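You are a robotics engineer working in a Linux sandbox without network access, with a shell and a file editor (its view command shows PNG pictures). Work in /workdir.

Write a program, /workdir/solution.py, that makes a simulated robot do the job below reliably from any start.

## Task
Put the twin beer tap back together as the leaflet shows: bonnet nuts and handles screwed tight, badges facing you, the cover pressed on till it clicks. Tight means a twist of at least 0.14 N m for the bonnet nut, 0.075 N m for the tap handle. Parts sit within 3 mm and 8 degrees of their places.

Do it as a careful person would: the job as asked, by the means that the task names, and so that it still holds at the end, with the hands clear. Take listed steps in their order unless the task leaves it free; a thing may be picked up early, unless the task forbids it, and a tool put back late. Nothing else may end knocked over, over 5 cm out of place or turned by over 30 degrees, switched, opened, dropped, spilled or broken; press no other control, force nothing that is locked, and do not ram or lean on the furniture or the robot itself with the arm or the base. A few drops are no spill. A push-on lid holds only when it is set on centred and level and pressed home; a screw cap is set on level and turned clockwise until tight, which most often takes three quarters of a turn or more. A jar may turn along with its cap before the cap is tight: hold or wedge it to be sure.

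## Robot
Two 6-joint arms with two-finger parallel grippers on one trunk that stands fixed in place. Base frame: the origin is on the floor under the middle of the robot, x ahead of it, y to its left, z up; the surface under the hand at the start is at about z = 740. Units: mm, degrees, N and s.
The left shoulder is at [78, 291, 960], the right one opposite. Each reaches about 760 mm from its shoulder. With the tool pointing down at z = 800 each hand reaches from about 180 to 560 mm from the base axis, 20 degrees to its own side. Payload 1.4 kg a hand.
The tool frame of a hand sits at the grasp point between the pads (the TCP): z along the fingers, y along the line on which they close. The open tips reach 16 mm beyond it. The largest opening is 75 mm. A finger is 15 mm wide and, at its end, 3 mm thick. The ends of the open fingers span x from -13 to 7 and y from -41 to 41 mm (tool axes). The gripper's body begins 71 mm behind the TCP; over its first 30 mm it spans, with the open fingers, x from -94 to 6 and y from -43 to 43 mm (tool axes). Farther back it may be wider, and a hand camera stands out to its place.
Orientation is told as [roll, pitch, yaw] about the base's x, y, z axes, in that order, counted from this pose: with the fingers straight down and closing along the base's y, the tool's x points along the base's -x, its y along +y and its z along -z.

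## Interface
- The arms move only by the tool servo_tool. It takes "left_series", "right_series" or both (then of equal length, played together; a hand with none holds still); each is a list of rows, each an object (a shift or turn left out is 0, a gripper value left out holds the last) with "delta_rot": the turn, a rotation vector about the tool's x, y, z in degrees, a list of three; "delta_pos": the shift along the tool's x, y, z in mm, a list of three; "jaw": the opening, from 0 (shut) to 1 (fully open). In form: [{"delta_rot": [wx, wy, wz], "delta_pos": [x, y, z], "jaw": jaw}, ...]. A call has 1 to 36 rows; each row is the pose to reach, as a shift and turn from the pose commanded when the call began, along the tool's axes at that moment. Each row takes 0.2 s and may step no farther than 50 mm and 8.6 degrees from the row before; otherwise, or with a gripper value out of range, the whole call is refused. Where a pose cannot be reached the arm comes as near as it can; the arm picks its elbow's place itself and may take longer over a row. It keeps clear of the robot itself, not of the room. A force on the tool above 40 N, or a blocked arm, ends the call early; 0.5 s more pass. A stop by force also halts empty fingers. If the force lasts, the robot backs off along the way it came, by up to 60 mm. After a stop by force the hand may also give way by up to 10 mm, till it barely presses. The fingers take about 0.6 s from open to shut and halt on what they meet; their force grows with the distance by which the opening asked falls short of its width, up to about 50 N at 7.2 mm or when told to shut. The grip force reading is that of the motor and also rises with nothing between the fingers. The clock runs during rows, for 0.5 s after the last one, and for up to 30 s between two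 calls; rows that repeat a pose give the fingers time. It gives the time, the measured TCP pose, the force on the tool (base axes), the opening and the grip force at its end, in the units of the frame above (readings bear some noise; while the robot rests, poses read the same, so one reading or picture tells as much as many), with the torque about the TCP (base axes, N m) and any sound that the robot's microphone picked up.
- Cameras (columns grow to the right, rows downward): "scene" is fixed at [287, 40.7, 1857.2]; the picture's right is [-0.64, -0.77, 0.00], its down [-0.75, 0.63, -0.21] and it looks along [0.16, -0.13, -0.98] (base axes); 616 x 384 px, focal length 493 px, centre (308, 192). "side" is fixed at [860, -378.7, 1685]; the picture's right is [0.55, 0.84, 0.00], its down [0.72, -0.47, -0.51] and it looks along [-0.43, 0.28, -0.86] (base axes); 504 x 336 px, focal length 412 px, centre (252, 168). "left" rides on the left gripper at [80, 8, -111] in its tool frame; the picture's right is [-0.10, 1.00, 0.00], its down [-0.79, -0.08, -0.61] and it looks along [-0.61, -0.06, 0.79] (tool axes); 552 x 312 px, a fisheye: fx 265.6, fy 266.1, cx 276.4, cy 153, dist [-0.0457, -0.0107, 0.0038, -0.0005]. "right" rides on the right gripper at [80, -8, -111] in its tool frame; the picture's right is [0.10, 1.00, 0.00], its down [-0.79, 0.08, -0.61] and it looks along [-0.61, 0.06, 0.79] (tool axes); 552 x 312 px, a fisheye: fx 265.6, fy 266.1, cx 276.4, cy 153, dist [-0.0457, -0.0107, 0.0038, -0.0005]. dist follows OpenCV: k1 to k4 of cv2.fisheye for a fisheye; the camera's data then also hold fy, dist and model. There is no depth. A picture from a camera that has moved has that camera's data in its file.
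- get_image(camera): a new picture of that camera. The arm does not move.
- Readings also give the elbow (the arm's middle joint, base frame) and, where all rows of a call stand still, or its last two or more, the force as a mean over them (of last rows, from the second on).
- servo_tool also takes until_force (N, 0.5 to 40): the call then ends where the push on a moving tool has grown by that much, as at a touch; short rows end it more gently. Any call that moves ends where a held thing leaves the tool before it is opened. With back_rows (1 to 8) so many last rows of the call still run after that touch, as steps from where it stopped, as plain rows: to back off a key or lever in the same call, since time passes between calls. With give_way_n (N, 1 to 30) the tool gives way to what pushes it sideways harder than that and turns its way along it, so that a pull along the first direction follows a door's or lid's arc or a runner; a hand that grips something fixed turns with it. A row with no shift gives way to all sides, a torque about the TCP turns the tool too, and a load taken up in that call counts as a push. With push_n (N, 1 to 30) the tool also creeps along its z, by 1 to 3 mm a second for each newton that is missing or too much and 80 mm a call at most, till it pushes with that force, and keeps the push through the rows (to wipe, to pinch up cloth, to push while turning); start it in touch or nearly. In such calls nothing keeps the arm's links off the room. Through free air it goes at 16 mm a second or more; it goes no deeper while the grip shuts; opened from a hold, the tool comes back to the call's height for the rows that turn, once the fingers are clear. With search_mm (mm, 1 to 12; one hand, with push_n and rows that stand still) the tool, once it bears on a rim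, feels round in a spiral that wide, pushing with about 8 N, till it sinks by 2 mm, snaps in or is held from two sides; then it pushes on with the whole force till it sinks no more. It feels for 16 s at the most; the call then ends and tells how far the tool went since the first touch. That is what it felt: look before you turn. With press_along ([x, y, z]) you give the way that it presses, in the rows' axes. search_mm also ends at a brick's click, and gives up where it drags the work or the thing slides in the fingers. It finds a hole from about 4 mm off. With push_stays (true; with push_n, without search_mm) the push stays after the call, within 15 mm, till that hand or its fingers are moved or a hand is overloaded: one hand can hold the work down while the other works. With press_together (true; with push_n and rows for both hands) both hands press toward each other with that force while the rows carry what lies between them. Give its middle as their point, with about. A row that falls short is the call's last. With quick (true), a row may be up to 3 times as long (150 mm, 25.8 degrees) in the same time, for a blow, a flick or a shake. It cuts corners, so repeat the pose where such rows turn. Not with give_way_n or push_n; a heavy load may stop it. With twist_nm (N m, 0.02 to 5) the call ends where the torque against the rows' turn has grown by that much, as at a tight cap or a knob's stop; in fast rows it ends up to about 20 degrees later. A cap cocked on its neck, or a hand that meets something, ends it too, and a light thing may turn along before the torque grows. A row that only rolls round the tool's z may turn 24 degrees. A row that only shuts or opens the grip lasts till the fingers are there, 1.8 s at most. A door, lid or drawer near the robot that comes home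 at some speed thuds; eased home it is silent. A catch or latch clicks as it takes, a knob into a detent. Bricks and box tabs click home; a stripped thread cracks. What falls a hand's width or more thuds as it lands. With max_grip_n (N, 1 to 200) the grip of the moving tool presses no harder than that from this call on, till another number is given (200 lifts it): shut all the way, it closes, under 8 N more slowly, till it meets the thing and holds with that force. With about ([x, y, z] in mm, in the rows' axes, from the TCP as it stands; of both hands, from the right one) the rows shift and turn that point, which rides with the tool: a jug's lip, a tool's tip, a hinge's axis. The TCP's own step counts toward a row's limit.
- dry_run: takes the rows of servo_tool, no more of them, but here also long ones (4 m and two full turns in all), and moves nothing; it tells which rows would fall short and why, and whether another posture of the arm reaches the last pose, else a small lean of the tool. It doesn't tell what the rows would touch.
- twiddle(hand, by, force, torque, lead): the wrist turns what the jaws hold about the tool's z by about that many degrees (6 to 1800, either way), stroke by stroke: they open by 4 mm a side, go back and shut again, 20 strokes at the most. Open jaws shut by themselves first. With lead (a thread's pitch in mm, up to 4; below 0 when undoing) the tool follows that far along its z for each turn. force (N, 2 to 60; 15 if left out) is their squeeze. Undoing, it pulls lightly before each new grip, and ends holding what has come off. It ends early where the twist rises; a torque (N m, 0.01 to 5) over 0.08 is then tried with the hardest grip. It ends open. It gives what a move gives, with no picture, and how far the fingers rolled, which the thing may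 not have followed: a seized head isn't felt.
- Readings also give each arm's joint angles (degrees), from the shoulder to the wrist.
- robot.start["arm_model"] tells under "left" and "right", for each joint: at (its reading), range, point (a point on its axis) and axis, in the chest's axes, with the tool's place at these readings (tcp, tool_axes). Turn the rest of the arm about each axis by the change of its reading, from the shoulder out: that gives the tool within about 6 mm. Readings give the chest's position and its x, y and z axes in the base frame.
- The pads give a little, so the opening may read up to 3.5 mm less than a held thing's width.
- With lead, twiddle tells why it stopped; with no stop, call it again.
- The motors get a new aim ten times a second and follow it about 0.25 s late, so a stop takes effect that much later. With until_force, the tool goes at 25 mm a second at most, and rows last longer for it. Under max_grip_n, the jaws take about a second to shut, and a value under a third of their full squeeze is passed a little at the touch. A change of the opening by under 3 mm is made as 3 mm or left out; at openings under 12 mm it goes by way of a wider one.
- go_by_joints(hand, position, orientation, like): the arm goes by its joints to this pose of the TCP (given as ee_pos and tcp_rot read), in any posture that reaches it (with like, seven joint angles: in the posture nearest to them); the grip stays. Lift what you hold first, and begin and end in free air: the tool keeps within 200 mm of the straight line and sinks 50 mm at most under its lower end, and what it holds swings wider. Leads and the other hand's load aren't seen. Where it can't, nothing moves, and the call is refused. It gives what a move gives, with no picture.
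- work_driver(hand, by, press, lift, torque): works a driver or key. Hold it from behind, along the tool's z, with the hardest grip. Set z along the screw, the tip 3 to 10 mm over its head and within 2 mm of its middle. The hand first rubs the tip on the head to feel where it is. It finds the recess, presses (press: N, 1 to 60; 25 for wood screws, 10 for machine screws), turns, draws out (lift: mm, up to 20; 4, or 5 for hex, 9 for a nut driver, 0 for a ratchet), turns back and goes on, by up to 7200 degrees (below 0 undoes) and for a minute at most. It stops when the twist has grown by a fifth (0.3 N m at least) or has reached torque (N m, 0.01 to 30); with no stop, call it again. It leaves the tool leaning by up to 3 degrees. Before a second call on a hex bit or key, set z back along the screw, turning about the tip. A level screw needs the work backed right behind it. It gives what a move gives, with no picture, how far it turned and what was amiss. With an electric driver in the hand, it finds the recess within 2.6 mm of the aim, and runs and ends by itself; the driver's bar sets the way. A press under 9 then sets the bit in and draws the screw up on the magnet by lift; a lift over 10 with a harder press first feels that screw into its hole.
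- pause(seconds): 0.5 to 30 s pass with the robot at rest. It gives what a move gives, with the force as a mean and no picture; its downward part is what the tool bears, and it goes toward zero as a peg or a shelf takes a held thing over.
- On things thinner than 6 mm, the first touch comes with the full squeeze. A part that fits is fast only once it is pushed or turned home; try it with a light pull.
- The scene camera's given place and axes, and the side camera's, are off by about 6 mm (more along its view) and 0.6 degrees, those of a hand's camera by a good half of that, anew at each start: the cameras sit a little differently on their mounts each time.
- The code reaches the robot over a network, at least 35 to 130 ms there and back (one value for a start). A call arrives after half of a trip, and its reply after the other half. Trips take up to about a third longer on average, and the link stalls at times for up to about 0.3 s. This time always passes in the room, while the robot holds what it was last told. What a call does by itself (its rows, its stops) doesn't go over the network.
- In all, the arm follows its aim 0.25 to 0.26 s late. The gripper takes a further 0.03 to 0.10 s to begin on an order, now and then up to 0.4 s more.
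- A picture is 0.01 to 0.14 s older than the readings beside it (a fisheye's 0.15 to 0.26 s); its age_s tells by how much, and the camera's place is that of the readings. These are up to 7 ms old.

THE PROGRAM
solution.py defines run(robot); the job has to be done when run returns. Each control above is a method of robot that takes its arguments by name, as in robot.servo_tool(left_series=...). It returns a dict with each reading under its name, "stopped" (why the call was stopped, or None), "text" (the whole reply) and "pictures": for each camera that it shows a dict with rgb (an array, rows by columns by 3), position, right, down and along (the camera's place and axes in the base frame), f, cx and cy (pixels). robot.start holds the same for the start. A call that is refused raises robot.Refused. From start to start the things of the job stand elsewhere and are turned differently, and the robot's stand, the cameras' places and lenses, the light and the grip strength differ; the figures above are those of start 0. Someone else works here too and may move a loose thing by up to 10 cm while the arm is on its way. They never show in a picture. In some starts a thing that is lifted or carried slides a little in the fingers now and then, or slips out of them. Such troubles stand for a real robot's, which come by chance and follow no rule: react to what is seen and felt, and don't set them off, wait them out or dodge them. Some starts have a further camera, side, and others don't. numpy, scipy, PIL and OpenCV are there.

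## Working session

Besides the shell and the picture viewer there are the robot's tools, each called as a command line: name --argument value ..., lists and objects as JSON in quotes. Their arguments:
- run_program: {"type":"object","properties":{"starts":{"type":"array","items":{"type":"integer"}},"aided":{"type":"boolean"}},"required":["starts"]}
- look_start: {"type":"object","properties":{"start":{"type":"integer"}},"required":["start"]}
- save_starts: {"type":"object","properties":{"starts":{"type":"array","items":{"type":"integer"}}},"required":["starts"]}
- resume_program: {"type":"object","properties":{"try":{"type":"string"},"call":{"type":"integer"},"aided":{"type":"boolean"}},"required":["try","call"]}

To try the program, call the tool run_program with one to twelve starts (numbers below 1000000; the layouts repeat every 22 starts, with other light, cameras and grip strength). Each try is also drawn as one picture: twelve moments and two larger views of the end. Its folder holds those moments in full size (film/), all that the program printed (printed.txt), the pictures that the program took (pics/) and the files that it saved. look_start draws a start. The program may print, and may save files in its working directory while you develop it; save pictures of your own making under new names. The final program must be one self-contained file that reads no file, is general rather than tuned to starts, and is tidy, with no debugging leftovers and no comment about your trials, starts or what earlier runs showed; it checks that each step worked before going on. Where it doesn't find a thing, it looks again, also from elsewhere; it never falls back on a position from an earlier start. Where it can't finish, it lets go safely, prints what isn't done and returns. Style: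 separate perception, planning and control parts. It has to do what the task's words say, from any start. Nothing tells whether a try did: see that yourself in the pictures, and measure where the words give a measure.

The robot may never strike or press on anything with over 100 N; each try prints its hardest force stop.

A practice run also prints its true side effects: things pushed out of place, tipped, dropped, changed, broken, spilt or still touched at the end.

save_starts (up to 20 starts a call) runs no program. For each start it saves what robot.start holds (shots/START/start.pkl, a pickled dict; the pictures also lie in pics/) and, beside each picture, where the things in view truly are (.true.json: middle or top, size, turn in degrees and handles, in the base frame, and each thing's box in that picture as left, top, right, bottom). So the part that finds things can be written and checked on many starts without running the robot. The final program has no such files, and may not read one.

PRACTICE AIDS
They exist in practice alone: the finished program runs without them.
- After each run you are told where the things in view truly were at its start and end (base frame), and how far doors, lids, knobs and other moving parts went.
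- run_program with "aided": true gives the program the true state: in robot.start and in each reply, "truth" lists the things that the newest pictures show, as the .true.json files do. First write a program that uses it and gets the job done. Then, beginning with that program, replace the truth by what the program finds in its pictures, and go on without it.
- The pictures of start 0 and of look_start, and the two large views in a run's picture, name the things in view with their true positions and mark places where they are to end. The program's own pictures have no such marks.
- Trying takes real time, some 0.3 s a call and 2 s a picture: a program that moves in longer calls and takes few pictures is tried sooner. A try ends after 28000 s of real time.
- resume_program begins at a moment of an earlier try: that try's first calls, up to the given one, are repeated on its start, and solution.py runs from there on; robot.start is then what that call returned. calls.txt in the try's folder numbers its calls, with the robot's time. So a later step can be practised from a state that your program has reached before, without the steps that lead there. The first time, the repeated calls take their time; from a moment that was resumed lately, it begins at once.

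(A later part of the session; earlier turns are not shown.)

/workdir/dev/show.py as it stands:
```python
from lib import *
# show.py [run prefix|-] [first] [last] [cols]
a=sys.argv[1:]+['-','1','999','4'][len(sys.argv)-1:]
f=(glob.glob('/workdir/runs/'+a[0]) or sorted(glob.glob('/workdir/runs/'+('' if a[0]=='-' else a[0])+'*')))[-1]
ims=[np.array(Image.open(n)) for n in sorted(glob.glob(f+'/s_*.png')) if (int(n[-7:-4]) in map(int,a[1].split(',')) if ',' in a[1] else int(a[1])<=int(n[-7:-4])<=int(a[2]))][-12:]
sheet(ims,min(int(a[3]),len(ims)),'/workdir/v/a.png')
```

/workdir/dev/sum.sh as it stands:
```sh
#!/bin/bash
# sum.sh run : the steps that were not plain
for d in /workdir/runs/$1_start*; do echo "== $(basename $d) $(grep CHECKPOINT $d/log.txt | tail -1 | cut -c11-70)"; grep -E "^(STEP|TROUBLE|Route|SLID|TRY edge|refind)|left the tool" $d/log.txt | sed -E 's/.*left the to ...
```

```bash
cd /workdir; grep -v -E "^  send|slide\?" runs/104_start152/log.txt | cut -c1-190 | head -110
```

```text
tap [535.36, -63.56, 0.5] 0.86
align ['scene'] [[184.0, 260.0]] 0.71
improve scene doubt 1.7 ['tap'] [[157.0, 260.0]]
left board [496.0, 240.96, 0.26] 0.52
right board [419.24, -348.23, -22.31] 0.47
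leaflet [652.3, -163.15, 14.29] 0.93 [649.69, -167.69, 14.4]
wall 1 [650.0]
wall -1 [650.0]
mount left [84.32, 9.17, -117.54]
align ['left', 'left', 'left', 'left'] [[154.0, 220.0], [358.0, 493.0], [405.0, 547.0], [398.0, 557.0]] 0.72
improve left doubt 2.1 ['tap'] [[140.0, 221.0]]
improve left doubt 2.5 ['tap'] [[336.0, 493.0]]
improve left doubt 2.3 ['tap'] [[372.0, 546.0]]
improve left doubt 2.5 ['tap'] [[371.0, 556.0]]
improve left doubt 2.5 ['tap'] [[374.0, 549.0]]
improve left doubt 2.0 ['tap'] [[387.0, 557.0]]
improve left doubt 1.8 ['tap'] [[152.0, 257.0]]
mount right [80.44, -7.48, -108.45]
align ['right', 'right', 'right', 'right'] [[285.0, 405.0], [355.0, 502.0], [370.0, 509.0], [402.0, 556.0]] 0.72
improve right doubt 2.0 ['tap'] [[258.0, 406.0]]
improve right doubt 2.1 ['tap'] [[324.0, 503.0]]
improve right doubt 2.3 ['tap'] [[346.0, 509.0]]
improve right doubt 2.4 ['tap'] [[367.0, 557.0]]
improve right doubt 2.4 ['tap'] [[409.0, 604.0]]
improve right doubt 2.0 ['tap'] [[385.0, 572.0]]
improve right doubt 1.9 ['tap'] [[260.0, 421.0]]
left board [525.57, 243.26, 2.79] 0.78
right board [448.37, -351.61, -22.25] 0.45
leaflet [658.36, -161.87, 13.75] 0.93 [655.45, -166.28, 13.93]
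wall 1 [650.0]
wall -1 [650.0]
improve scene doubt 1.8 ['tap', 'left board', 'right board'] [[158.0, 260.0], [54.0, 77.0], [43.0, 64.0]]
improve left doubt 1.5 ['tap', 'left board', 'right board'] [[110.0, 184.0], [50.0, 80.0], [35.0, 55.0]]
improve right doubt 1.5 ['tap', 'left board', 'right board'] [[75.0, 120.0], [32.0, 60.0], [51.0, 97.0]]
improve left doubt 1.4 ['tap', 'left board', 'right board'] [[141.0, 220.0], [75.0, 108.0], [35.0, 51.0]]
improve left doubt 2.0 ['tap', 'left board', 'right board'] [[337.0, 494.0], [4.0, 6.0], [47.0, 75.0]]
improve left doubt 2.0 ['tap', 'left board', 'right board'] [[371.0, 546.0], [43.0, 70.0], [68.0, 103.0]]
improve left doubt 2.1 ['tap', 'left board', 'right board'] [[370.0, 556.0], [0.0, 0.0], [27.0, 46.0]]
improve left doubt 2.3 ['tap', 'left board', 'right board'] [[374.0, 549.0], [2.0, 2.0], [54.0, 79.0]]
improve left doubt 1.8 ['tap', 'left board', 'right board'] [[386.0, 557.0], [2.0, 2.0], [54.0, 82.0]]
improve left doubt 1.7 ['tap', 'left board', 'right board'] [[153.0, 258.0], [92.0, 122.0], [35.0, 49.0]]
improve right doubt 1.4 ['tap', 'left board', 'right board'] [[257.0, 406.0], [18.0, 37.0], [68.0, 131.0]]
improve right doubt 1.6 ['tap', 'left board', 'right board'] [[324.0, 503.0], [47.0, 81.0], [3.0, 4.0]]
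improve right doubt 2.0 ['tap', 'left board', 'right board'] [[346.0, 509.0], [30.0, 53.0], [0.0, 0.0]]
improve right doubt 2.1 ['tap', 'left board', 'right board'] [[368.0, 557.0], [68.0, 102.0], [36.0, 68.0]]
improve right doubt 2.2 ['tap', 'left board', 'right board'] [[408.0, 604.0], [50.0, 76.0], [2.0, 2.0]]
improve right doubt 1.7 ['tap', 'left board', 'right board'] [[384.0, 572.0], [48.0, 74.0], [1.0, 2.0]]
improve right doubt 1.8 ['tap', 'left board', 'right board'] [[260.0, 421.0], [11.0, 16.0], [93.0, 148.0]]
stock [('ball', 565, 246, 788, 1.0), ('badg', 569, 171, 783, 1.0), ('ball', 485, -369, 788, 1.0), ('badg', 513, -299, 783, 1.0), ('hand', 409, -41, 750, 0.8), ('bonn', 303, -35, 757, 0.87), 
CHECKPOINT 13 call 45 real 83 cpu 19 rss 443
STEP cover left
improve right doubt 2.4 ['tap', 'left board', 'right board'] [[208.0, 321.0], [33.0, 40.0], [22.0, 42.0]]
improve right doubt 2.5 ['tap', 'left board', 'right board'] [[369.0, 548.0], [12.0, 20.0], [0.0, 0.0]]
measure cover [(0, -115, 0.82, 0.75), (0, 74, 0.82, 0.75)]
inspect cover [432.85, -42.64, 747.05] 0.06 0.78
measure handle [(88, 54, 0.52, 0.13), (117, 31, 0.6, 0.16)]
measure bonnet nut [(90, -82, 0.64, 0.36), (89, 98, 0.6, 0.37), (0, 162, 0.48, 0.27), (28, -104, 0.45, 0.35)]
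Route cove fit 1.08 ('right', 30, 30) [-108.0, 15.0, 7.0] 0
improve right doubt 5.3 ['part'] [[140.0, 180.0]]
improve right doubt 3.2 ['part'] [[148.0, 203.0]]
improve right doubt 2.8 ['tap', 'left board', 'right board', 'part'] [[333.0, 501.0], [23.0, 28.0], [0.0, 0.0], [152.0, 194.0]]
T 1 cover - fit 0.78 off [-108.4, 14.9, -96.0] tilt 0 F [0, 1, -2]
improve right doubt 1.8 ['tap', 'left board', 'right board', 'part'] [[230.0, 354.0], [25.0, 30.0], [0.0, 0.0], [146.0, 190.0]]
T 2 cover - fit 0.77 off [-108.4, 14.9, -96.1] tilt 0 F [-1, 1, 3]
gripped 42.8 43.6
improve right doubt 3.1 ['part'] [[139.0, 179.0]]
improve right doubt 6.4 ['part'] [[139.0, 179.0]]
improve right doubt 6.1 ['part'] [[139.0, 179.0]]
improve right doubt 1.6 ['tap', 'left board', 'right board'] [[291.0, 453.0], [31.0, 40.0], [0.0, 0.0]]
T 3 cover H fit 0.77 off [-109.0, 13.9, -54.3] tilt 0 F [0, 0, -3]
TROUBLE cover left the right hand was stopped on its way
improve scene doubt 0.2 ['tap', 'left board', 'right board'] [[158.0, 259.0], [52.0, 70.0], [43.0, 61.0]]
stock [('ball', 565, 246, 788, 1.0), ('badg', 569, 171, 783, 1.0), ('ball', 485, -369, 788, 1.0), ('badg', 513, -299, 783, 1.0), ('bonn', 303, -35, 757, 0.87), ('hand', 539, 365, 760, 0.78),
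improve right doubt 2.0 ['tap', 'left board', 'right board'] [[222.0, 339.0], [54.0, 81.0], [68.0, 95.0]]
improve right doubt 1.8 ['tap', 'left board', 'right board'] [[208.0, 317.0], [1.0, 2.0], [0.0, 0.0]]
measure cover [(0, -113, 0.71, 0.73), (1, -45, 0.75, 0.73)]
inspect cover [435.71, -106.26, 747.05] 0.41 0.72
measure seat ring [(0, -123, 0.94, 0.84), (4, -122, 0.94, 0.84), (90, 63, 0.89, 0.66)]
measure seat ring [(90, 79, 0.19, 0.38), (62, -112, 0.25, 0.37), (0, 174, 0.22, 0.28)]
Route cove rest 10.36 ('right', 50, 50) [-106.0, -49.0, 7.0] 0
improve right doubt 3.7 ['part'] [[103.0, 130.0]]
improve right doubt 2.4 ['part'] [[63.0, 99.0]]
improve right doubt 2.5 ['tap', 'left board', 'right board', 'part'] [[222.0, 360.0], [48.0, 71.0], [44.0, 65.0], [75.0, 131.0]]
T 4 cover - fit 0.57 off [77.5, -16.6, 0.1] tilt 1 F [2, 0, 1]
improve right doubt 1.6 ['tap', 'left board', 'right board', 'part'] [[139.0, 230.0], [47.0, 73.0], [41.0, 57.0], [76.0, 131.0]]
T 5 cover - fit 0.58 off [77.4, -16.6, 0.2] tilt 1 F [-3, -1, 2]
gripped 42.2 43.6
improve right doubt 3.0 ['part'] [[37.0, 103.0]]
improve right doubt 7.0 ['part'] [[40.0, 105.0]]
improve right doubt 6.4 ['part'] [[69.0, 115.0]]
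improve right doubt 16.2 ['part'] [[58.0, 114.0]]
SLID [-4.66, -0.33, 4.85, -1.58, -20.08, -1.53]
improve right doubt 1.4 ['tap', 'left board', 'right board'] [[114.0, 192.0], [43.0, 66.0], [44.0, 59.0]]
T 6 cover H fit 0.60 off [83.9, -21.8, 15.0] tilt 21 F [1, 0, -2]
TROUBLE cover left there is no free way for the right hand
NARROW 9
improve right doubt 2.2 ['tap', 'left board', 'right board'] [[305.0, 478.0], [37.0, 66.0], [35.0, 45.0]]
improve right doubt 2.0 ['tap', 'left board', 'right board'] [[309.0, 455.0], [8.0, 12.0], [4.0, 5.0]]
improve scene doubt 0.1 ['tap', 'left board', 'right board'] [[158.0, 259.0], [53.0, 71.0], [39.0, 59.0]]
stock [('ball', 565, 246, 788, 1.0), ('badg', 569, 171, 783, 1.0), ('ball', 485, -369, 788, 1.0), ('badg', 513, -299, 783, 1.0), ('bonn', 303, -35, 757, 0.87), ('hand', 539, 365, 760, 0.78),
improve right doubt 2.2 ['tap', 'left board', 'right board'] [[271.0, 417.0], [54.0, 80.0], [60.0, 89.0]]
improve right doubt 1.7 ['tap', 'left board', 'right board'] [[243.0, 399.0], [20.0, 32.0], [0.0, 0.0]]
measure cover [(2, 144, 0.69, 0.72), (3, 124, 0.7, 0.74)]
inspect cover [447.51, -100.85, 747.05] 1.57 0.71
measure seat ring [(1, -137, 0.95, 0.85), (3, -141, 0.95, 0.85), (90, -68, 0.83, 0.56)]
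Route cove rest 11.29 ('left', 36, 35) [-93.0, -43.0, 7.0] 2
improve right doubt 4.6 ['part'] [[119.0, 166.0]]
improve right doubt 2.3 ['part'] [[93.0, 125.0]]
TROUBLE cover left there is no free way for the left hand
improve right doubt 2.0 ['tap', 'left board', 'right board'] [[274.0, 442.0], [56.0, 83.0], [74.0, 102.0]]
```

```bash
cd /workdir; dev/sum.sh 104 300 | grep -v "^cover left: cove fit.*e | e | e | e | e | e | e | e"; grep -E "TROUBLE" runs/104_start152/log.txt | cut -c1-100 | sort | uniq -c
```

```text
== 104_start148  0 call 884 real 1045 cpu 182 rss 441
seat ring right: seat rest 4.01 right 41 40 [167 -349 6] 1 | seat fit 0.59 right 11 10 [-184 -475 6] 1 | e | 
handle right: hand fit 2.29 right 31 80 [114 -334 19] 87 | S [-2.42 -0.46 4.43 -0.36 -2.7 0.67] | e | e | e | e | e | e | e | e | 
== 104_start149  0 call 826 real 1046 cpu 192 rss 440
seat ring left: seat rest 4.17 left 40 40 [-34 109 12] 1 | seat fit 0.79 left 20 20 [-279 27 6] 1 | e | e | e | 
bonnet nut left: bonn rest 3.49 left 50 40 [-215 186 17] 90 | bonn fit 0.93 left 21 20 [-263 41 17] 1 | refind [0.64 0.61] | 
handle left: hand rest 2.39 left 15 10 [43 213 10] 88 | hand fit 0.6 left 7 80 [-269 41 11] 87 | e | 
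== 104_start150  0 call 845 real 1037 cpu 203 rss 442
friction ring left: fric rest 3.79 left 32 30 [-42 170 10] 89 | fric fit 2.1 left 13 80 [-222 183 10] 91 | e | 
friction ring right: fric drag 7.37 right 22 15 [38 -56 10] 0 | fric rest 6.48 right 10 10 [47 -114 10] 90 | S [-1.36 -0.03 -2.23 -0.04 -2.03 -0.13] | fric fit 2.1 left 30 60 [-249 156 10] 90 | e | 
handle right: hand rest 3.06 right 12 10 [-52 -122 10] 87 | hand fit 0.86 left 3 90 [-249 160 10] 87 | e | 
== 104_start151  0 call 775 real 921 cpu 145 rss 441
== 104_start152  13 call 45 real 83 cpu 19 rss 443
cover left: cove fit 1.08 right 30 30 [-108 15 7] 0 | DROP | !the right hand was stopped on its way | cove rest 10.36 right 50 50 [-106 -49 7] 0 | S [-4.66 -0.33 4.85 -1.58 -20.08 -1.53] | !there is no free way for the right hand | DROP | cove rest 11.29 left 36 35 [-93 -43 7] 2 | !there is no free 
== 104_start153  0 call 809 real 992 cpu 166 rss 445
friction ring right: fric fit 1.14 right 31 30 [89 -361 4] 1 | e | e | e | e | 
handle right: hand fit 1.24 right 7 80 [-66 -442 11] 87 | S [-0.29 0.21 2.39 -0.19 -1.38 0.77] | e | e | e | e | 
== 104_start154  0 call 854 real 1046 cpu 190 rss 445
seat ring right: seat rest 4.94 right 0 0 [-43 -133 9] 90 | seat fit 2.49 left 30 60 [-279 39 9] 90 | e | refind [0.77 0.75] | 
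friction ring left: fric drag 2.64 right 53 53 [-70 -15 4] 0 | fric fit 1.15 left 30 30 [-119 -16 4] 1 | e | 
friction ring right: fric fit 0.96 right 20 20 [-253 -313 4] 0 | !the friction ring is no longer where it was | fric fit 1.96 right 10 10 [-339 -286 4] 1 | e | 
== 104_start155  0 call 827 real 989 cpu 183 rss 445
friction ring left: fric drag 6.32 left 55 47 [38 57 10] 0 | fric drag 5.63 left 42 42 [49 80 10] 91 | fric rest 4.25 left 45 45 [62 89 4] 0 | fric fit 0.77 left 21 20 [-158 505 4] 1 | e | 
      1 TROUBLE FATAL Traceback (most recent call last):
     17 TROUBLE cover left the cover does not go into its place
      1 TROUBLE cover left the cover sits askew
      1 TROUBLE cover left the right hand was stopped on its way
      1 TROUBLE cover left there is no free way for the left hand
      1 TROUBLE cover left there is no free way for the right hand
```

```bash
cd /workdir; rm -f v/a.png; cd dev; ./py show.py 104_start152 2,3,4,6,9,12,14,16 0 4; cd ..; grep -E "^(Route|TROUBLE|inspect cover|measure cover)" runs/104_start152/log.txt | cut -c1-130 | sed -n 9,30p
```

```text
measure cover [(2, 144, 0.69, 0.72), (3, 124, 0.7, 0.74)]
inspect cover [447.51, -100.85, 747.05] 1.57 0.71
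Route cove rest 11.29 ('left', 36, 35) [-93.0, -43.0, 7.0] 2
TROUBLE cover left there is no free way for the left hand
measure cover [(1, 142, 0.68, 0.72), (2, 121, 0.7, 0.73)]
inspect cover [447.66, -101.13, 747.08] 1.46 0.7
Route cove rest 12.41 ('right', 4, 5) [-93.0, -44.0, 7.0] 1
measure cover [(1, 128, 0.73, 0.76), (1, 128, 0.74, 0.76)]
inspect cover [269.4, 60.0, 747.33] 1.44 0.74
Route cove fit 1.15 ('right', 29, 30) [-271.0, 118.0, 7.0] 1
TROUBLE cover left the cover does not go into its place
measure cover [(2, -135, 0.81, 0.79), (2, -134, 0.82, 0.79)]
inspect cover [364.01, -87.47, 747.33] 1.64 0.8
Route cove fit 1.08 ('right', 31, 30) [-177.0, -30.0, 7.0] 2
TROUBLE cover left the cover does not go into its place
measure cover [(2, -141, 0.81, 0.78), (2, -140, 0.81, 0.78)]
inspect cover [360.83, -86.19, 747.35] 1.75 0.79
measure cover [(5, 40, 0.47, 0.43), (11, 30, 0.55, 0.41)]
Route cove fit 1.17 ('right', 32, 30) [-180.0, -28.0, 7.0] 2
TROUBLE cover left the cover does not go into its place
measure cover [(2, -138, 0.81, 0.79), (2, -136, 0.82, 0.79)]
inspect cover [362.25, -87.39, 747.37] 1.78 0.8
```

View /workdir/v/a.png

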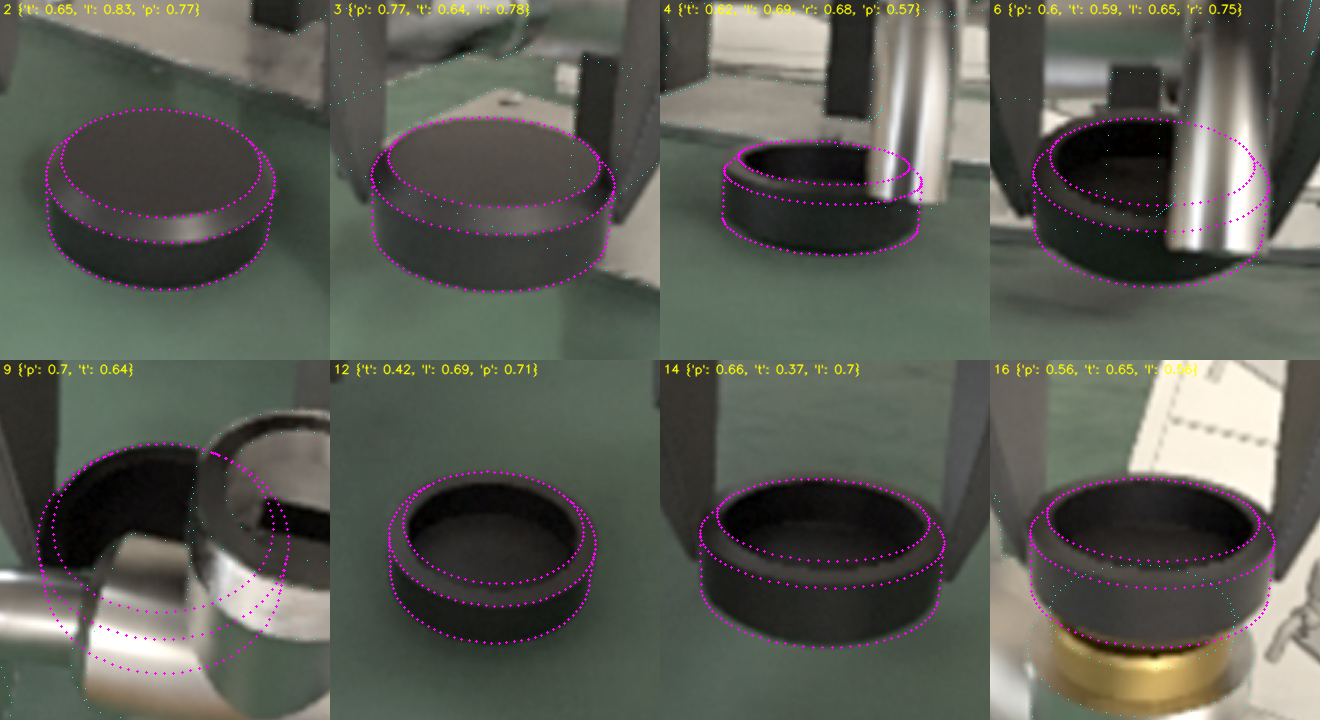

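```bash
cd /workdir; cat src/n_grasps.py
```

```text
# ----------------------------------------------------------------------------
# Planning: grasps
# ----------------------------------------------------------------------------

TIP_PINCH, DEEP_PINCH = np.array([1.5, 0.0, 11.8]), np.array([-1.0, 0.0, 8.0])
SHUT_TIPS = np.array([(x, y, FINGER_TIP) for x in (-4, 6) for y in (-3.3, 3.3)])


class Grasp:
    """The tool's pose in a part's frame, the width that the fingers meet, and how much worse than the best it is.

    The part's points `centred` come to lie midway between the fingers as they close.
    """

    def __init__(self, height, R, width, cost=0.0, pinch=TIP_PINCH, centred=((0, 0, -10), (0, 0, 10))):
        self.pose, self.width, self.cost = Pose((0, 0, height), R) @ Pose(-pinch), width, cost
        self.centred = np.array(centred) + UP * height


def grasps_of(kind, step=10):
    leans = np.arange(-130.0, 131, step)
    if kind is HANDLE:
        return [Grasp(height, leaning(0, lean), width, cost)
                for height, width, cost in ((11, 17, 0.0), (32, 18, 0.6), (50, 20.5, 0.9)) for lean in leans if abs(lean) > 45]
    if kind is LEVER:
        return [Grasp(52, leaning(spin, lean), 8, lean / 60, DEEP_PINCH)
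                for spin in range(0, 180, 10) for lean in range(0, 71, 10)]
    if kind is BADGE:
        rims = [Grasp(42, rx(roll) @ leaning(0, lean), 50, abs(roll) / 90 + abs(lean) / 90, DEEP_PINCH, (4 * EX, -4 * EX))
                for roll in range(-60, 61, 10) for lean in range(-10, 91, 10)]
        faces = [Grasp(42, rx(roll) @ leaning(spin, 0), 8, 0.6 + abs(roll) / 120, DEEP_PINCH, (9 * EY, -9 * EY, 9 * UP))
                 for roll in range(-90, 91, 10) for spin in (90, -90)]
        return rims + faces
    height, pinch = {COVER: 9.3, SEAT_RING: 11, FRICTION_RING: 8.3, NUT: 21}[kind], DEEP_PINCH if kind is NUT else TIP_PINCH
    return [Grasp(height, leaning(0, lean), 2 * kind.radius, abs(lean) / 60, pinch) for lean in leans]


def spare_grasps_of(kind):
    """More grasps, good enough to move a part to a better spot: closer together, and also by its two ends."""
    if kind is HANDLE:
        return [Grasp(height, leaning(0, lean), 2 * kind.radius_at(height), abs(height - 50) / 60)
                for height in range(10, 80, 8) for lean in range(-145, 146, 5) if abs(lean) > 30]
    ends = [Grasp(kind.height / 2, rx(turn) @ TOOL_DOWN, kind.height, 0.0, TIP_PINCH + 0.4 * kind.radius * UP, 10 * circle(3))
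            for turn in (90, -90)]
    return ends + grasps_of(kind, 5)


def symmetries_of(kind, flips, step):
    """The changes of a part's pose that leave it as it is."""
    spins = [Pose(R=rz(spin)) for spin in range(0, 360, 360 if kind is BADGE else 180 if kind is LEVER else step)]
    return spins + [Pose((0, 0, kind.height), rx(180)) @ spin for spin in spins if kind.either_way and flips]


GRASPS = {kind: grasps_of(kind) for kind in LOOSE_KINDS + (LEVER, BADGE)}
HAND_CORNERS = np.array([(86, 0, -119), (-85, 45, -80), (-85, -45, -80), (0, 50, -75), (0, -50, -75), (-CRANK, 0, -HAND)])


def line_through(legs):
    """Some offsets along a way, closer together at its start."""
    shares = (0, 0.15, 0.35, 0.6, 1) if len(legs) == 1 else (0.5, 1)
    return [start + share * (end - start) for start, end in zip([0 * UP] + legs, legs) for share in shares]


class WaysOut:
    """The ways, each a list of offsets, on which a part can leave its place: straight up, or sideways first."""

    SHIFTS = np.concatenate([circle(12) * length for length in (20, 45, 80)])

    def __init__(self, part, room, rise, lying):
        self.part, self.room, self.rise, self.lying, self.known = part, room, rise, lying, {}

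    def gap(self, offset):
        return self.room.solids.distance(self.part.surface + offset).min()

    def free(self, legs):
        key = np.round(legs).tobytes()
            need = min(self.gap(3 * UP), 2.0) - 0.5
            lifted = (offset for offset in line_through(legs) if offset[2] > 3)
            self.known[key] = self.gap(legs[-1]) > 5 and all(self.gap(offset) > need for offset in lifted)

    def toward(self, back, access):
        """Some ways with their costs, the best first. The last resort is the way by which the fingers came."""
        if not self.lying or self.free([self.rise * UP]):
            yield [self.rise * UP], 0.0
        if self.lying:
            if self.free([access]):
                yield [access], 0.5
            shifts = self.SHIFTS[np.argsort(np.linalg.norm(self.SHIFTS, axis=1) / 40 - 3 * unit(self.SHIFTS) @ back)]
            ways = ([lift * UP, shift + (lift + 0.1 * norm(shift)) * UP, shift + self.rise * UP]
                    for shift in shifts for lift in (4, 12))
            yield from ((legs, 1.0) for legs in itertools.islice(filter(self.free, ways), 5))
            yield [access], 6.0


class Hold:
    """A hand at a part: the tool's pose, its way in with open fingers, its way out with the part, and how awkward it all is."""

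    def __init__(self, side, grasp, tool, access, opening, legs, cost):
        self.side, self.grasp, self.tool, self.access, self.opening = side, grasp, tool, access, opening
        self.legs, self.rise, self.cost = legs, legs[-1][2], cost


class Reach:
    """Rates the poses of one hand in a room."""

    def __init__(self, survey, side, room):
        self.survey, self.side, self.room, self.palm = survey, side, room, palm_balls(side)

    def arm_gap(self, tool, joints):
        """The room round the arm and the palm, with the other arm parked."""
        balls = np.concatenate([placed(self.palm, tool), link_balls(joints, self.side)[1]])
        return min(self.room.gap(balls), arms_gaps(balls, parked_balls(opposite(self.side))).min())

    def posture(self, tool):
        """How awkward the arm is with the tool like this, leaving the fingers aside; infinite if it cannot be."""
        joints = self.survey.joints_for(self.side, tool)
        margin = self.survey.joint_room(self.side, joints)
        if margin < 4:
            return np.inf
        gap = self.arm_gap(tool, joints)
        if gap < 6:
            return np.inf
        setbacks = sum(side == self.side and norm(tool.p - other.p) < 30 and (tool.R * other.R).sum() > 2.93
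                       for side, other in self.room.setbacks)
        return 5 / margin + 6 / gap + ((joints[4] - 90) / 70) ** 2 + (joints[5] / 130) ** 2 + 0.7 * setbacks ** 2

    def finger_gap(self, tool, opening):
        return self.room.gap(placed(finger_balls(opening), tool))

    def along(self, tool, legs, opening):
        """How awkward the arm gets when the tool goes by these offsets; infinite if something is in the way."""
        line = [tool.shifted(offset) for offset in line_through(legs)]
        if any(self.finger_gap(pose, opening + 2) < min(0.8 + norm(pose.p - tool.p) / 10, 5) for pose in line):
            return np.inf
        return max(self.posture(line[-1]), self.posture(line[-2]))

    def blind(self, grasp, tool, offset):
        """Whether something stands between the hand's camera, this far from the grasp, and the foot of the part."""
        eye, foot = tool((80, 8 * sign_of(self.side), -111)) + offset, (tool @ grasp.pose.inv).p
        return self.room.solids.hide([foot + 45 * unit(eye - foot)], eye, shrink=-9.0)[0]

    def way_in(self, grasp, tool, length, slanting):
        """The offset from which open fingers come to a grasp without brushing the part, their opening, and the cost."""
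        ways = [UP] + [unit(lift * UP - tool.axis) for lift in (0.4, 0.0) if slanting and tool.axis[2] < -0.2]
        for extra, way in zip((0.0, 0.5, 0.8), ways):
            sidelong = way @ tool.R[:, 1] if grasp.width else 0.0
            access = length * unit(way - sidelong * tool.R[:, 1] - abs(sidelong) * tool.axis)
            for opening, price in ((grasp.width + 14, 0.0), (grasp.width + 6, 1.0)) if grasp.width else ((0, 0.0),):
                cost = self.along(tool, [access], opening)
                if cost < np.inf:
                    return access, opening, cost, extra + price + 2 * self.blind(grasp, tool, 0.35 * access)
        return None

    def hold(self, grasp, tool, ways, tilt=0.0):
        """The best Hold with this grasp, with room to tilt the part by so much; None if there is none."""
        cost = self.posture(tool)
        if tilt:
            cost = max(cost, self.posture(tool.shifted(10 * UP).turned(rotation(-1.3 * tilt * tool.R[:, 1]))))
        way_in = cost < np.inf and self.way_in(grasp, tool, ways.rise, ways.lying)
        if not way_in:
            return None
        access, opening, cost_in, extra = way_in
        for legs, price in ways.toward(-tool.axis, access) if grasp.width else [([access], 0.0)]:
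            cost_out = cost_in if norm(legs[0] - access) < 2 else self.along(tool, legs, grasp.width)
            if cost_out < np.inf:
                return Hold(self.side, grasp, tool, access, opening, legs, max(cost, cost_in, cost_out) + extra + price)
        return None

    def holds(self, part, grasps, rise, lying, tilt=0.0, step=10):
        """For each of the grasps that works on this part, lying or to be placed, the best Hold."""
        frames, found = [part.pose @ symmetry for symmetry in symmetries_of(part.kind, lying, step)], {}
        places, turns = np.array([frame.p for frame in frames]), np.array([frame.R for frame in frames])
        ways = WaysOut(part, self.room, rise, lying and not part.guided)
        for grasp in grasps:
            corners = places[:, None] + grasp.pose(HAND_CORNERS) @ turns.transpose(0, 2, 1)
            wrist = np.linalg.norm(corners[:, -1] - shoulder(self.side), axis=1)
            likely = np.flatnonzero((corners[..., 2].min(1) > TABLE + 22) & (wrist < 605))
            rated = sorted((self.posture(frames[k] @ grasp.pose), k) for k in likely)
            options = (self.hold(grasp, frames[k] @ grasp.pose, ways, tilt) for cost, k in rated if cost < np.inf)
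            options = list(itertools.islice(filter(None, options), 4))
            if options:
                found[grasp] = min(options, key=cost_of)
        return found

    def leeway(self, tool):
        """By how much the arm, with its fingers shut, keeps within all its limits; negative if it does not."""
        joints = self.survey.joints_for(self.side, tool)
        return min(self.arm_gap(tool, joints) - 6, 2 * (self.survey.joint_room(self.side, joints) - 4),
                   2 * (self.finger_gap(tool, 2) - 1))

    def touches(self, part):
        """Holds with the shut fingertips on top of a part, the best ones first."""
        kind, random = part.kind, np.random.default_rng(len(self.room.setbacks))
        top = 1 / max(abs(part.pose.axis[2]) / (kind.height / 2), norm(part.pose.axis[:2]) / kind.radius_at(kind.height / 2))

        flat = 0.4 * kind.radius * (abs(part.pose.axis[2]) > 0.95)

        def grasp_with(turn, lean, roll, x, y):
            R = leaning(heading(part.middle - shoulder(self.side)) + turn, lean) @ rz(roll)
            lowness, spot = np.exp(-SHUT_TIPS @ R[2] / 1.5), np.r_[flat * np.sin(np.radians([x, y])), top]
            return Grasp(kind.height / 2, part.pose.R.T @ R, 0, pinch=lowness @ SHUT_TIPS / lowness.sum() - spot @ R)

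        tries, rated = random.uniform([-90, -10, -160, -90, -90], [90, 75, 160, 90, 90], (1500, 5)), []
        for spread in (12, 8, 5, 3, 2, 0):
            rated += [(self.leeway(part.pose @ grasp_with(*angles).pose), angles) for angles in tries]
            rated.sort(key=first, reverse=True)
            tries = np.repeat([angles for _, angles in rated[:30]], 10, 0) + random.normal(0, spread, (300, 5)) * [1, 1, 1, 4, 4]
        grasps, ways = [grasp_with(*angles) for leeway, angles in rated[::4] if leeway > 0], WaysOut(part, self.room, 45, True)
        holds = list(filter(None, (self.hold(grasp, part.pose @ grasp.pose, ways) for grasp in grasps)))
        for hold in holds:
            hold.cost += 8 / max(self.finger_gap(hold.tool.shifted(-2 * UP), 2), 0.5)
        return sorted(holds, key=cost_of)

    def rake(self, touch, part, way):
        """Like this touch, but with the fingertips behind a part that is to go this way; None if there is no room."""
        behind = (touch.tool(SHUT_TIPS) @ way).max() - (part.surface @ way).min() + 1
        grasp = copy(touch.grasp)
        grasp.pose = part.pose.inv @ touch.tool.shifted(-behind * way)
        hold = self.hold(grasp, part.pose @ grasp.pose, WaysOut(part, self.room, 45, True))
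        return hold if hold and self.finger_gap(hold.tool.shifted(-5 * UP), 2) > 0.5 else None

    def drag_end(self, pick, end):
        """The Hold at the end of a drag, during which the tool may swing a little to spare the arm; None if there is none."""
        level = end.pose @ pick.grasp.pose
        pivot = unit(cross(pick.tool.axis, level.p - pick.tool.p))
        for turn in (0, 7, 14):
            tool = level.turned(rotation(turn * pivot), level(SHUT_TIPS.mean(0)))
            line = (pick.tool.toward(tool, share) for share in (1, 0.75, 0.5, 0.25))
            if all(self.posture(pose) < np.inf and self.finger_gap(pose, 2) > 0.8 for pose in line):
                return self.hold(pick.grasp, tool, WaysOut(end, self.room, 45, True))
        return None

    def from_above(self, place, pinch, width, sweep):
        """The cost and pose of the best tool that has its point `pinch` at a place and can turn to and fro about it."""
        options = [(np.inf, None)]
        for lean, turn in itertools.product(range(0, 61, 5), range(-60, 61, 15)):
            tool = Pose(place, leaning(heading(place - shoulder(self.side)) + turn, lean)) @ Pose(-pinch)
            poses = [tool.turned(rz(a), place) for a in np.linspace(sweep / 2, -sweep / 2, 5 if sweep else 1)]
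            cost = lean / 40
            for pose in poses + [poses[0].shifted(45 * UP)]:
                if cost < min(options, key=first)[0]:
                    cost = max(cost, lean / 40 + self.posture(pose)) if self.finger_gap(pose, width) > 0.8 else np.inf
            options.append((cost, tool))
        return min(options, key=first)


# ----------------------------------------------------------------------------
# Planning: routes of a part
# ----------------------------------------------------------------------------

class Route:
    """One move of a part, from one Hold to another. It is to "fit", to "rest" on the table, or to "drag" there."""

    def __init__(self, cost=np.inf, pick=None, place=None, purpose="fit"):
        self.cost, self.pick, self.place, self.purpose = cost, pick, place, purpose


def cost_of(option):
    return option.cost


def cheapest(routes):
    return min(routes, key=cost_of, default=Route())


def pairs(picks, places, purpose):
    """The routes with those grasps that work at both ends."""
    return [Route(pick.cost + places[grasp].cost + grasp.cost * (purpose == "fit"), pick, places[grasp], purpose)
            for grasp, pick in picks.items() if grasp in places]


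class Routes:
    """The ways to bring one part to its seat."""

    EASY, DEAD_END = 3.0, 12.0

    def __init__(self, survey, sides, room, part, side):
        self.survey, self.room, self.part, self.kind = survey, room, part, part.kind
        self.reaches = [Reach(survey, hand, room) for hand in sides]
        seat = Part(part.kind, survey.pose("tap") @ seat_of(part.kind, side))
        rise = ENTRY_HEIGHTS[part.kind] - SEAT_HEIGHTS[part.kind]
        self.lift = max(45, rise + 15) if part.guided else 45
        self.fitting = [reach.holds(seat, GRASPS[part.kind], rise + 15, False, ENTRY_TILTS.get(part.kind, 0.0))
                        for reach in self.reaches]

    def best(self, may_rest):
        """The part's next move: to its seat if that is easy, else to a spot from which it is easier."""
        direct = self.to_seat(self.part)
        if self.kind not in LOOSE_KINDS or direct.cost < (self.EASY if may_rest else np.inf):
            return direct
        route = self.to_table(GRASPS[self.kind], direct.cost - 1) if direct.cost < np.inf else self.aside()
        return route if route.cost < np.inf else direct

    def aside(self):
        """The best route, by whatever means, to a better spot on the table."""
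        route = self.to_table(GRASPS[self.kind], np.inf)
        if route.cost == np.inf:
            route = self.to_table(spare_grasps_of(self.kind), np.inf, step=5)
        return route if route.cost < np.inf else self.by_dragging()

    def to_seat(self, part):
        return cheapest(route for reach, places in zip(self.reaches, self.fitting)
                        for route in pairs(reach.holds(part, places, self.lift, True), places, "fit"))

    def to_table(self, grasps, limit, step=10):
        """The best route to a free spot, and an attitude, from which the way to the seat costs less than `limit`."""
        routes = []
        for reach in self.reaches:
            picks = reach.holds(self.part, grasps, self.lift, True, step=step).values()
            picks = {pick.grasp: pick for pick in sorted(picks, key=lambda pick: pick.cost + pick.grasp.cost * (step < 10))[:30]}
            for rank, spot in enumerate(free_spots(self.survey, self.room, self.kind, reach.side, 3) if picks else ()):
                for rest in rest_choices(self.part, spot):
                    route = cheapest(pairs(picks, reach.holds(rest, picks, 35, False), "rest"))
                    routes.append((route.cost + 0.3 * rank, route, rest))
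        best = Route()
        for cost, route, rest in sorted(routes, key=first):
            if cost + 0.8 < best.cost:
                onward = min(self.to_seat(rest).cost, self.DEAD_END)
                route.cost = cost + 1.5 * onward if onward < limit else np.inf
                best = cheapest([best, route])
        return best

    def after_drag(self, shift):
        """The part after it was dragged by this much, and the cost of that; infinite if it would run into something."""
        part, solids = self.part, self.room.solids
        surface = part.surface + 1.5 * UP
        least = min(0.0, solids.distance(surface).min() - 0.5)
        blocked = [min(solids.distance(surface + share * shift + aside).min() for share in np.linspace(0.2, 1, 8)) < least
                   for aside in np.outer([0, -4, 4], cross(UP, unit(shift)))]
        floor = self.survey.ground(np.array([part.middle, part.middle + shift]))
        end = Part(self.kind, part.pose.shifted(shift + (floor[1] - floor[0]) * UP))
        if blocked[0]:
            return end, np.inf
        holds = [hold for reach in self.reaches for hold in reach.holds(end, GRASPS[self.kind], 45, True).values()]
        distance = min(norm(end.middle - shoulder(reach.side)) for reach in self.reaches)
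        tried = sum(hand is None and norm(pose.p - end.pose.p) < 25 for hand, pose in self.room.setbacks)
        grasping = min((hold.cost for hold in holds), default=self.DEAD_END + distance / 50)
        return end, grasping + norm(shift) / 100 + 1.5 * any(blocked) + tried

    def by_dragging(self):
        """The best route on which the fingertips drag the part to where it can be grasped, or else toward the hand.

        They slip off a short part that lies on its side, so such a one is rather raked along from behind.
        """
        part, lying = self.part, 45 < self.part.tilt < 135
        short = lying and self.kind is not HANDLE
        routes, touches = [], [reach.touches(part)[:80] for reach in self.reaches]
        for shift in np.concatenate([circle(count) * length for count, length in ((12, 25), (12, 45), (24, 75), (12, 110))]):
            end, cost = self.after_drag(shift)
            rolling = lying * norm(cross(unit(shift), part.pose.axis))
            for reach, on_top in zip(self.reaches, touches) if cost < np.inf else ():
                rakes = filter(None, (reach.rake(touch, part, unit(shift)) for touch in on_top if short))
                for picks, slipping in ((rakes, 0.5 * rolling), (on_top, 2 * rolling + 3 * short)):
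                    drags = ((pick, place) for pick in picks for place in [reach.drag_end(pick, end)] if place)
                    routes += [Route(max(pick.cost, place.cost) + cost + slipping, pick, place, "drag")
                               for pick, place in itertools.islice(drags, 1)]
        return cheapest(routes)


def free_spots(survey, room, kind, hand, count=4):
    """Points on the bare table, with room round them, where this hand works at ease."""
    points = survey.bare[survey.bare[:, 0] > 265]
    gaps = room.solids.distance(points + 3 * UP) - kind.height / 2
    offsets = points[:, :2] - shoulder(hand)[:2]
    costs = np.abs(np.linalg.norm(offsets, axis=1) - 370) / 100 + np.abs(points[:, 1]) / 600 + 60 / np.maximum(gaps, 1)
    costs[gaps < 25] = np.inf
    spots = []
    while len(spots) < count and costs.min(initial=np.inf) < np.inf:
        spots.append(points[np.argmin(costs)])
        costs[np.linalg.norm(points - spots[-1], axis=1) < 70] = np.inf
    return spots


def rest_choices(part, spot):
    """The part standing at a spot, lying there in any direction, or, if it is so now, upside down."""
    kind = part.kind
    lying = [Part(kind, Pose(spot + kind.radius * UP - R[:, 2] * kind.height / 2, R)) for R in frames_along(circle(12))]
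    standing = Part(kind, Pose(spot))
    return [standing] * (kind is not HANDLE) + lying * (kind is not COVER) + [standing.flipped()] * (part.tilt > 135)
```

```bash
cd /workdir; ls dev dev/src 2>/dev/null; wc -l dev/final_v2.py; cat dev/final.sh
```

```text
dev:
__pycache__
arm0.py
build.sh
bundle.py
cal_out.pkl
cam.py
col.py
dbg.py
e1.py
ed.py
final.sh
final_v1.py
final_v2.py
fing.pkl
fing.py
fing2.py
fit0.py
fitkin.py
fits.py
go.sh
kin.py
lib.py
lint.py
log.sh
meas.pkl
mkres.sh
pics.py
plan.sh
py
raw.py
show.py
state.pkl
step.sh
study.py
study2.py
sum.sh
t1.py
t10.py
t11.py
t12.py
t13.py
t14.py
t15.py
t16.py
t17.py
t18.py
t19.py
t2.py
t20.py
t21.py
t22.py
t23.py
t24.py
t25.py
t26.py
t27.py
t28.py
t29.py
t3.py
t30.py
t31.py
t32.py
t33.py
t34.py
t35.py
t4.py
t5.py
t6.py
t7.py
t8.py
t9.py
tap.pkl
tap1.py
tap2.py
taps.pkl
taps2.pkl
tapviews.pkl
util.py
x.py
x0.py
x1.py
x2.py
x20.py
x3.py
x4.py
x5.py
x6.py
x6.txt
x7.py
x8.py
x9.py
x_noside.py
x_res.py
3018 dev/final_v2.py
#!/bin/bash
# tidy build -> $1 (default /tmp/final.py)
cd /workdir; cat src/[a-z]_*.py | grep -v '# DBG$' | sed '1,/[^ ]/{/^$/d}' > ${1:-/tmp/final.py}; python -m py_compile ${1:-/tmp/final.py} && wc -l ${1:-/tmp/final.py} && python dev/lint.py ${1:-/tmp/final.py}
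```

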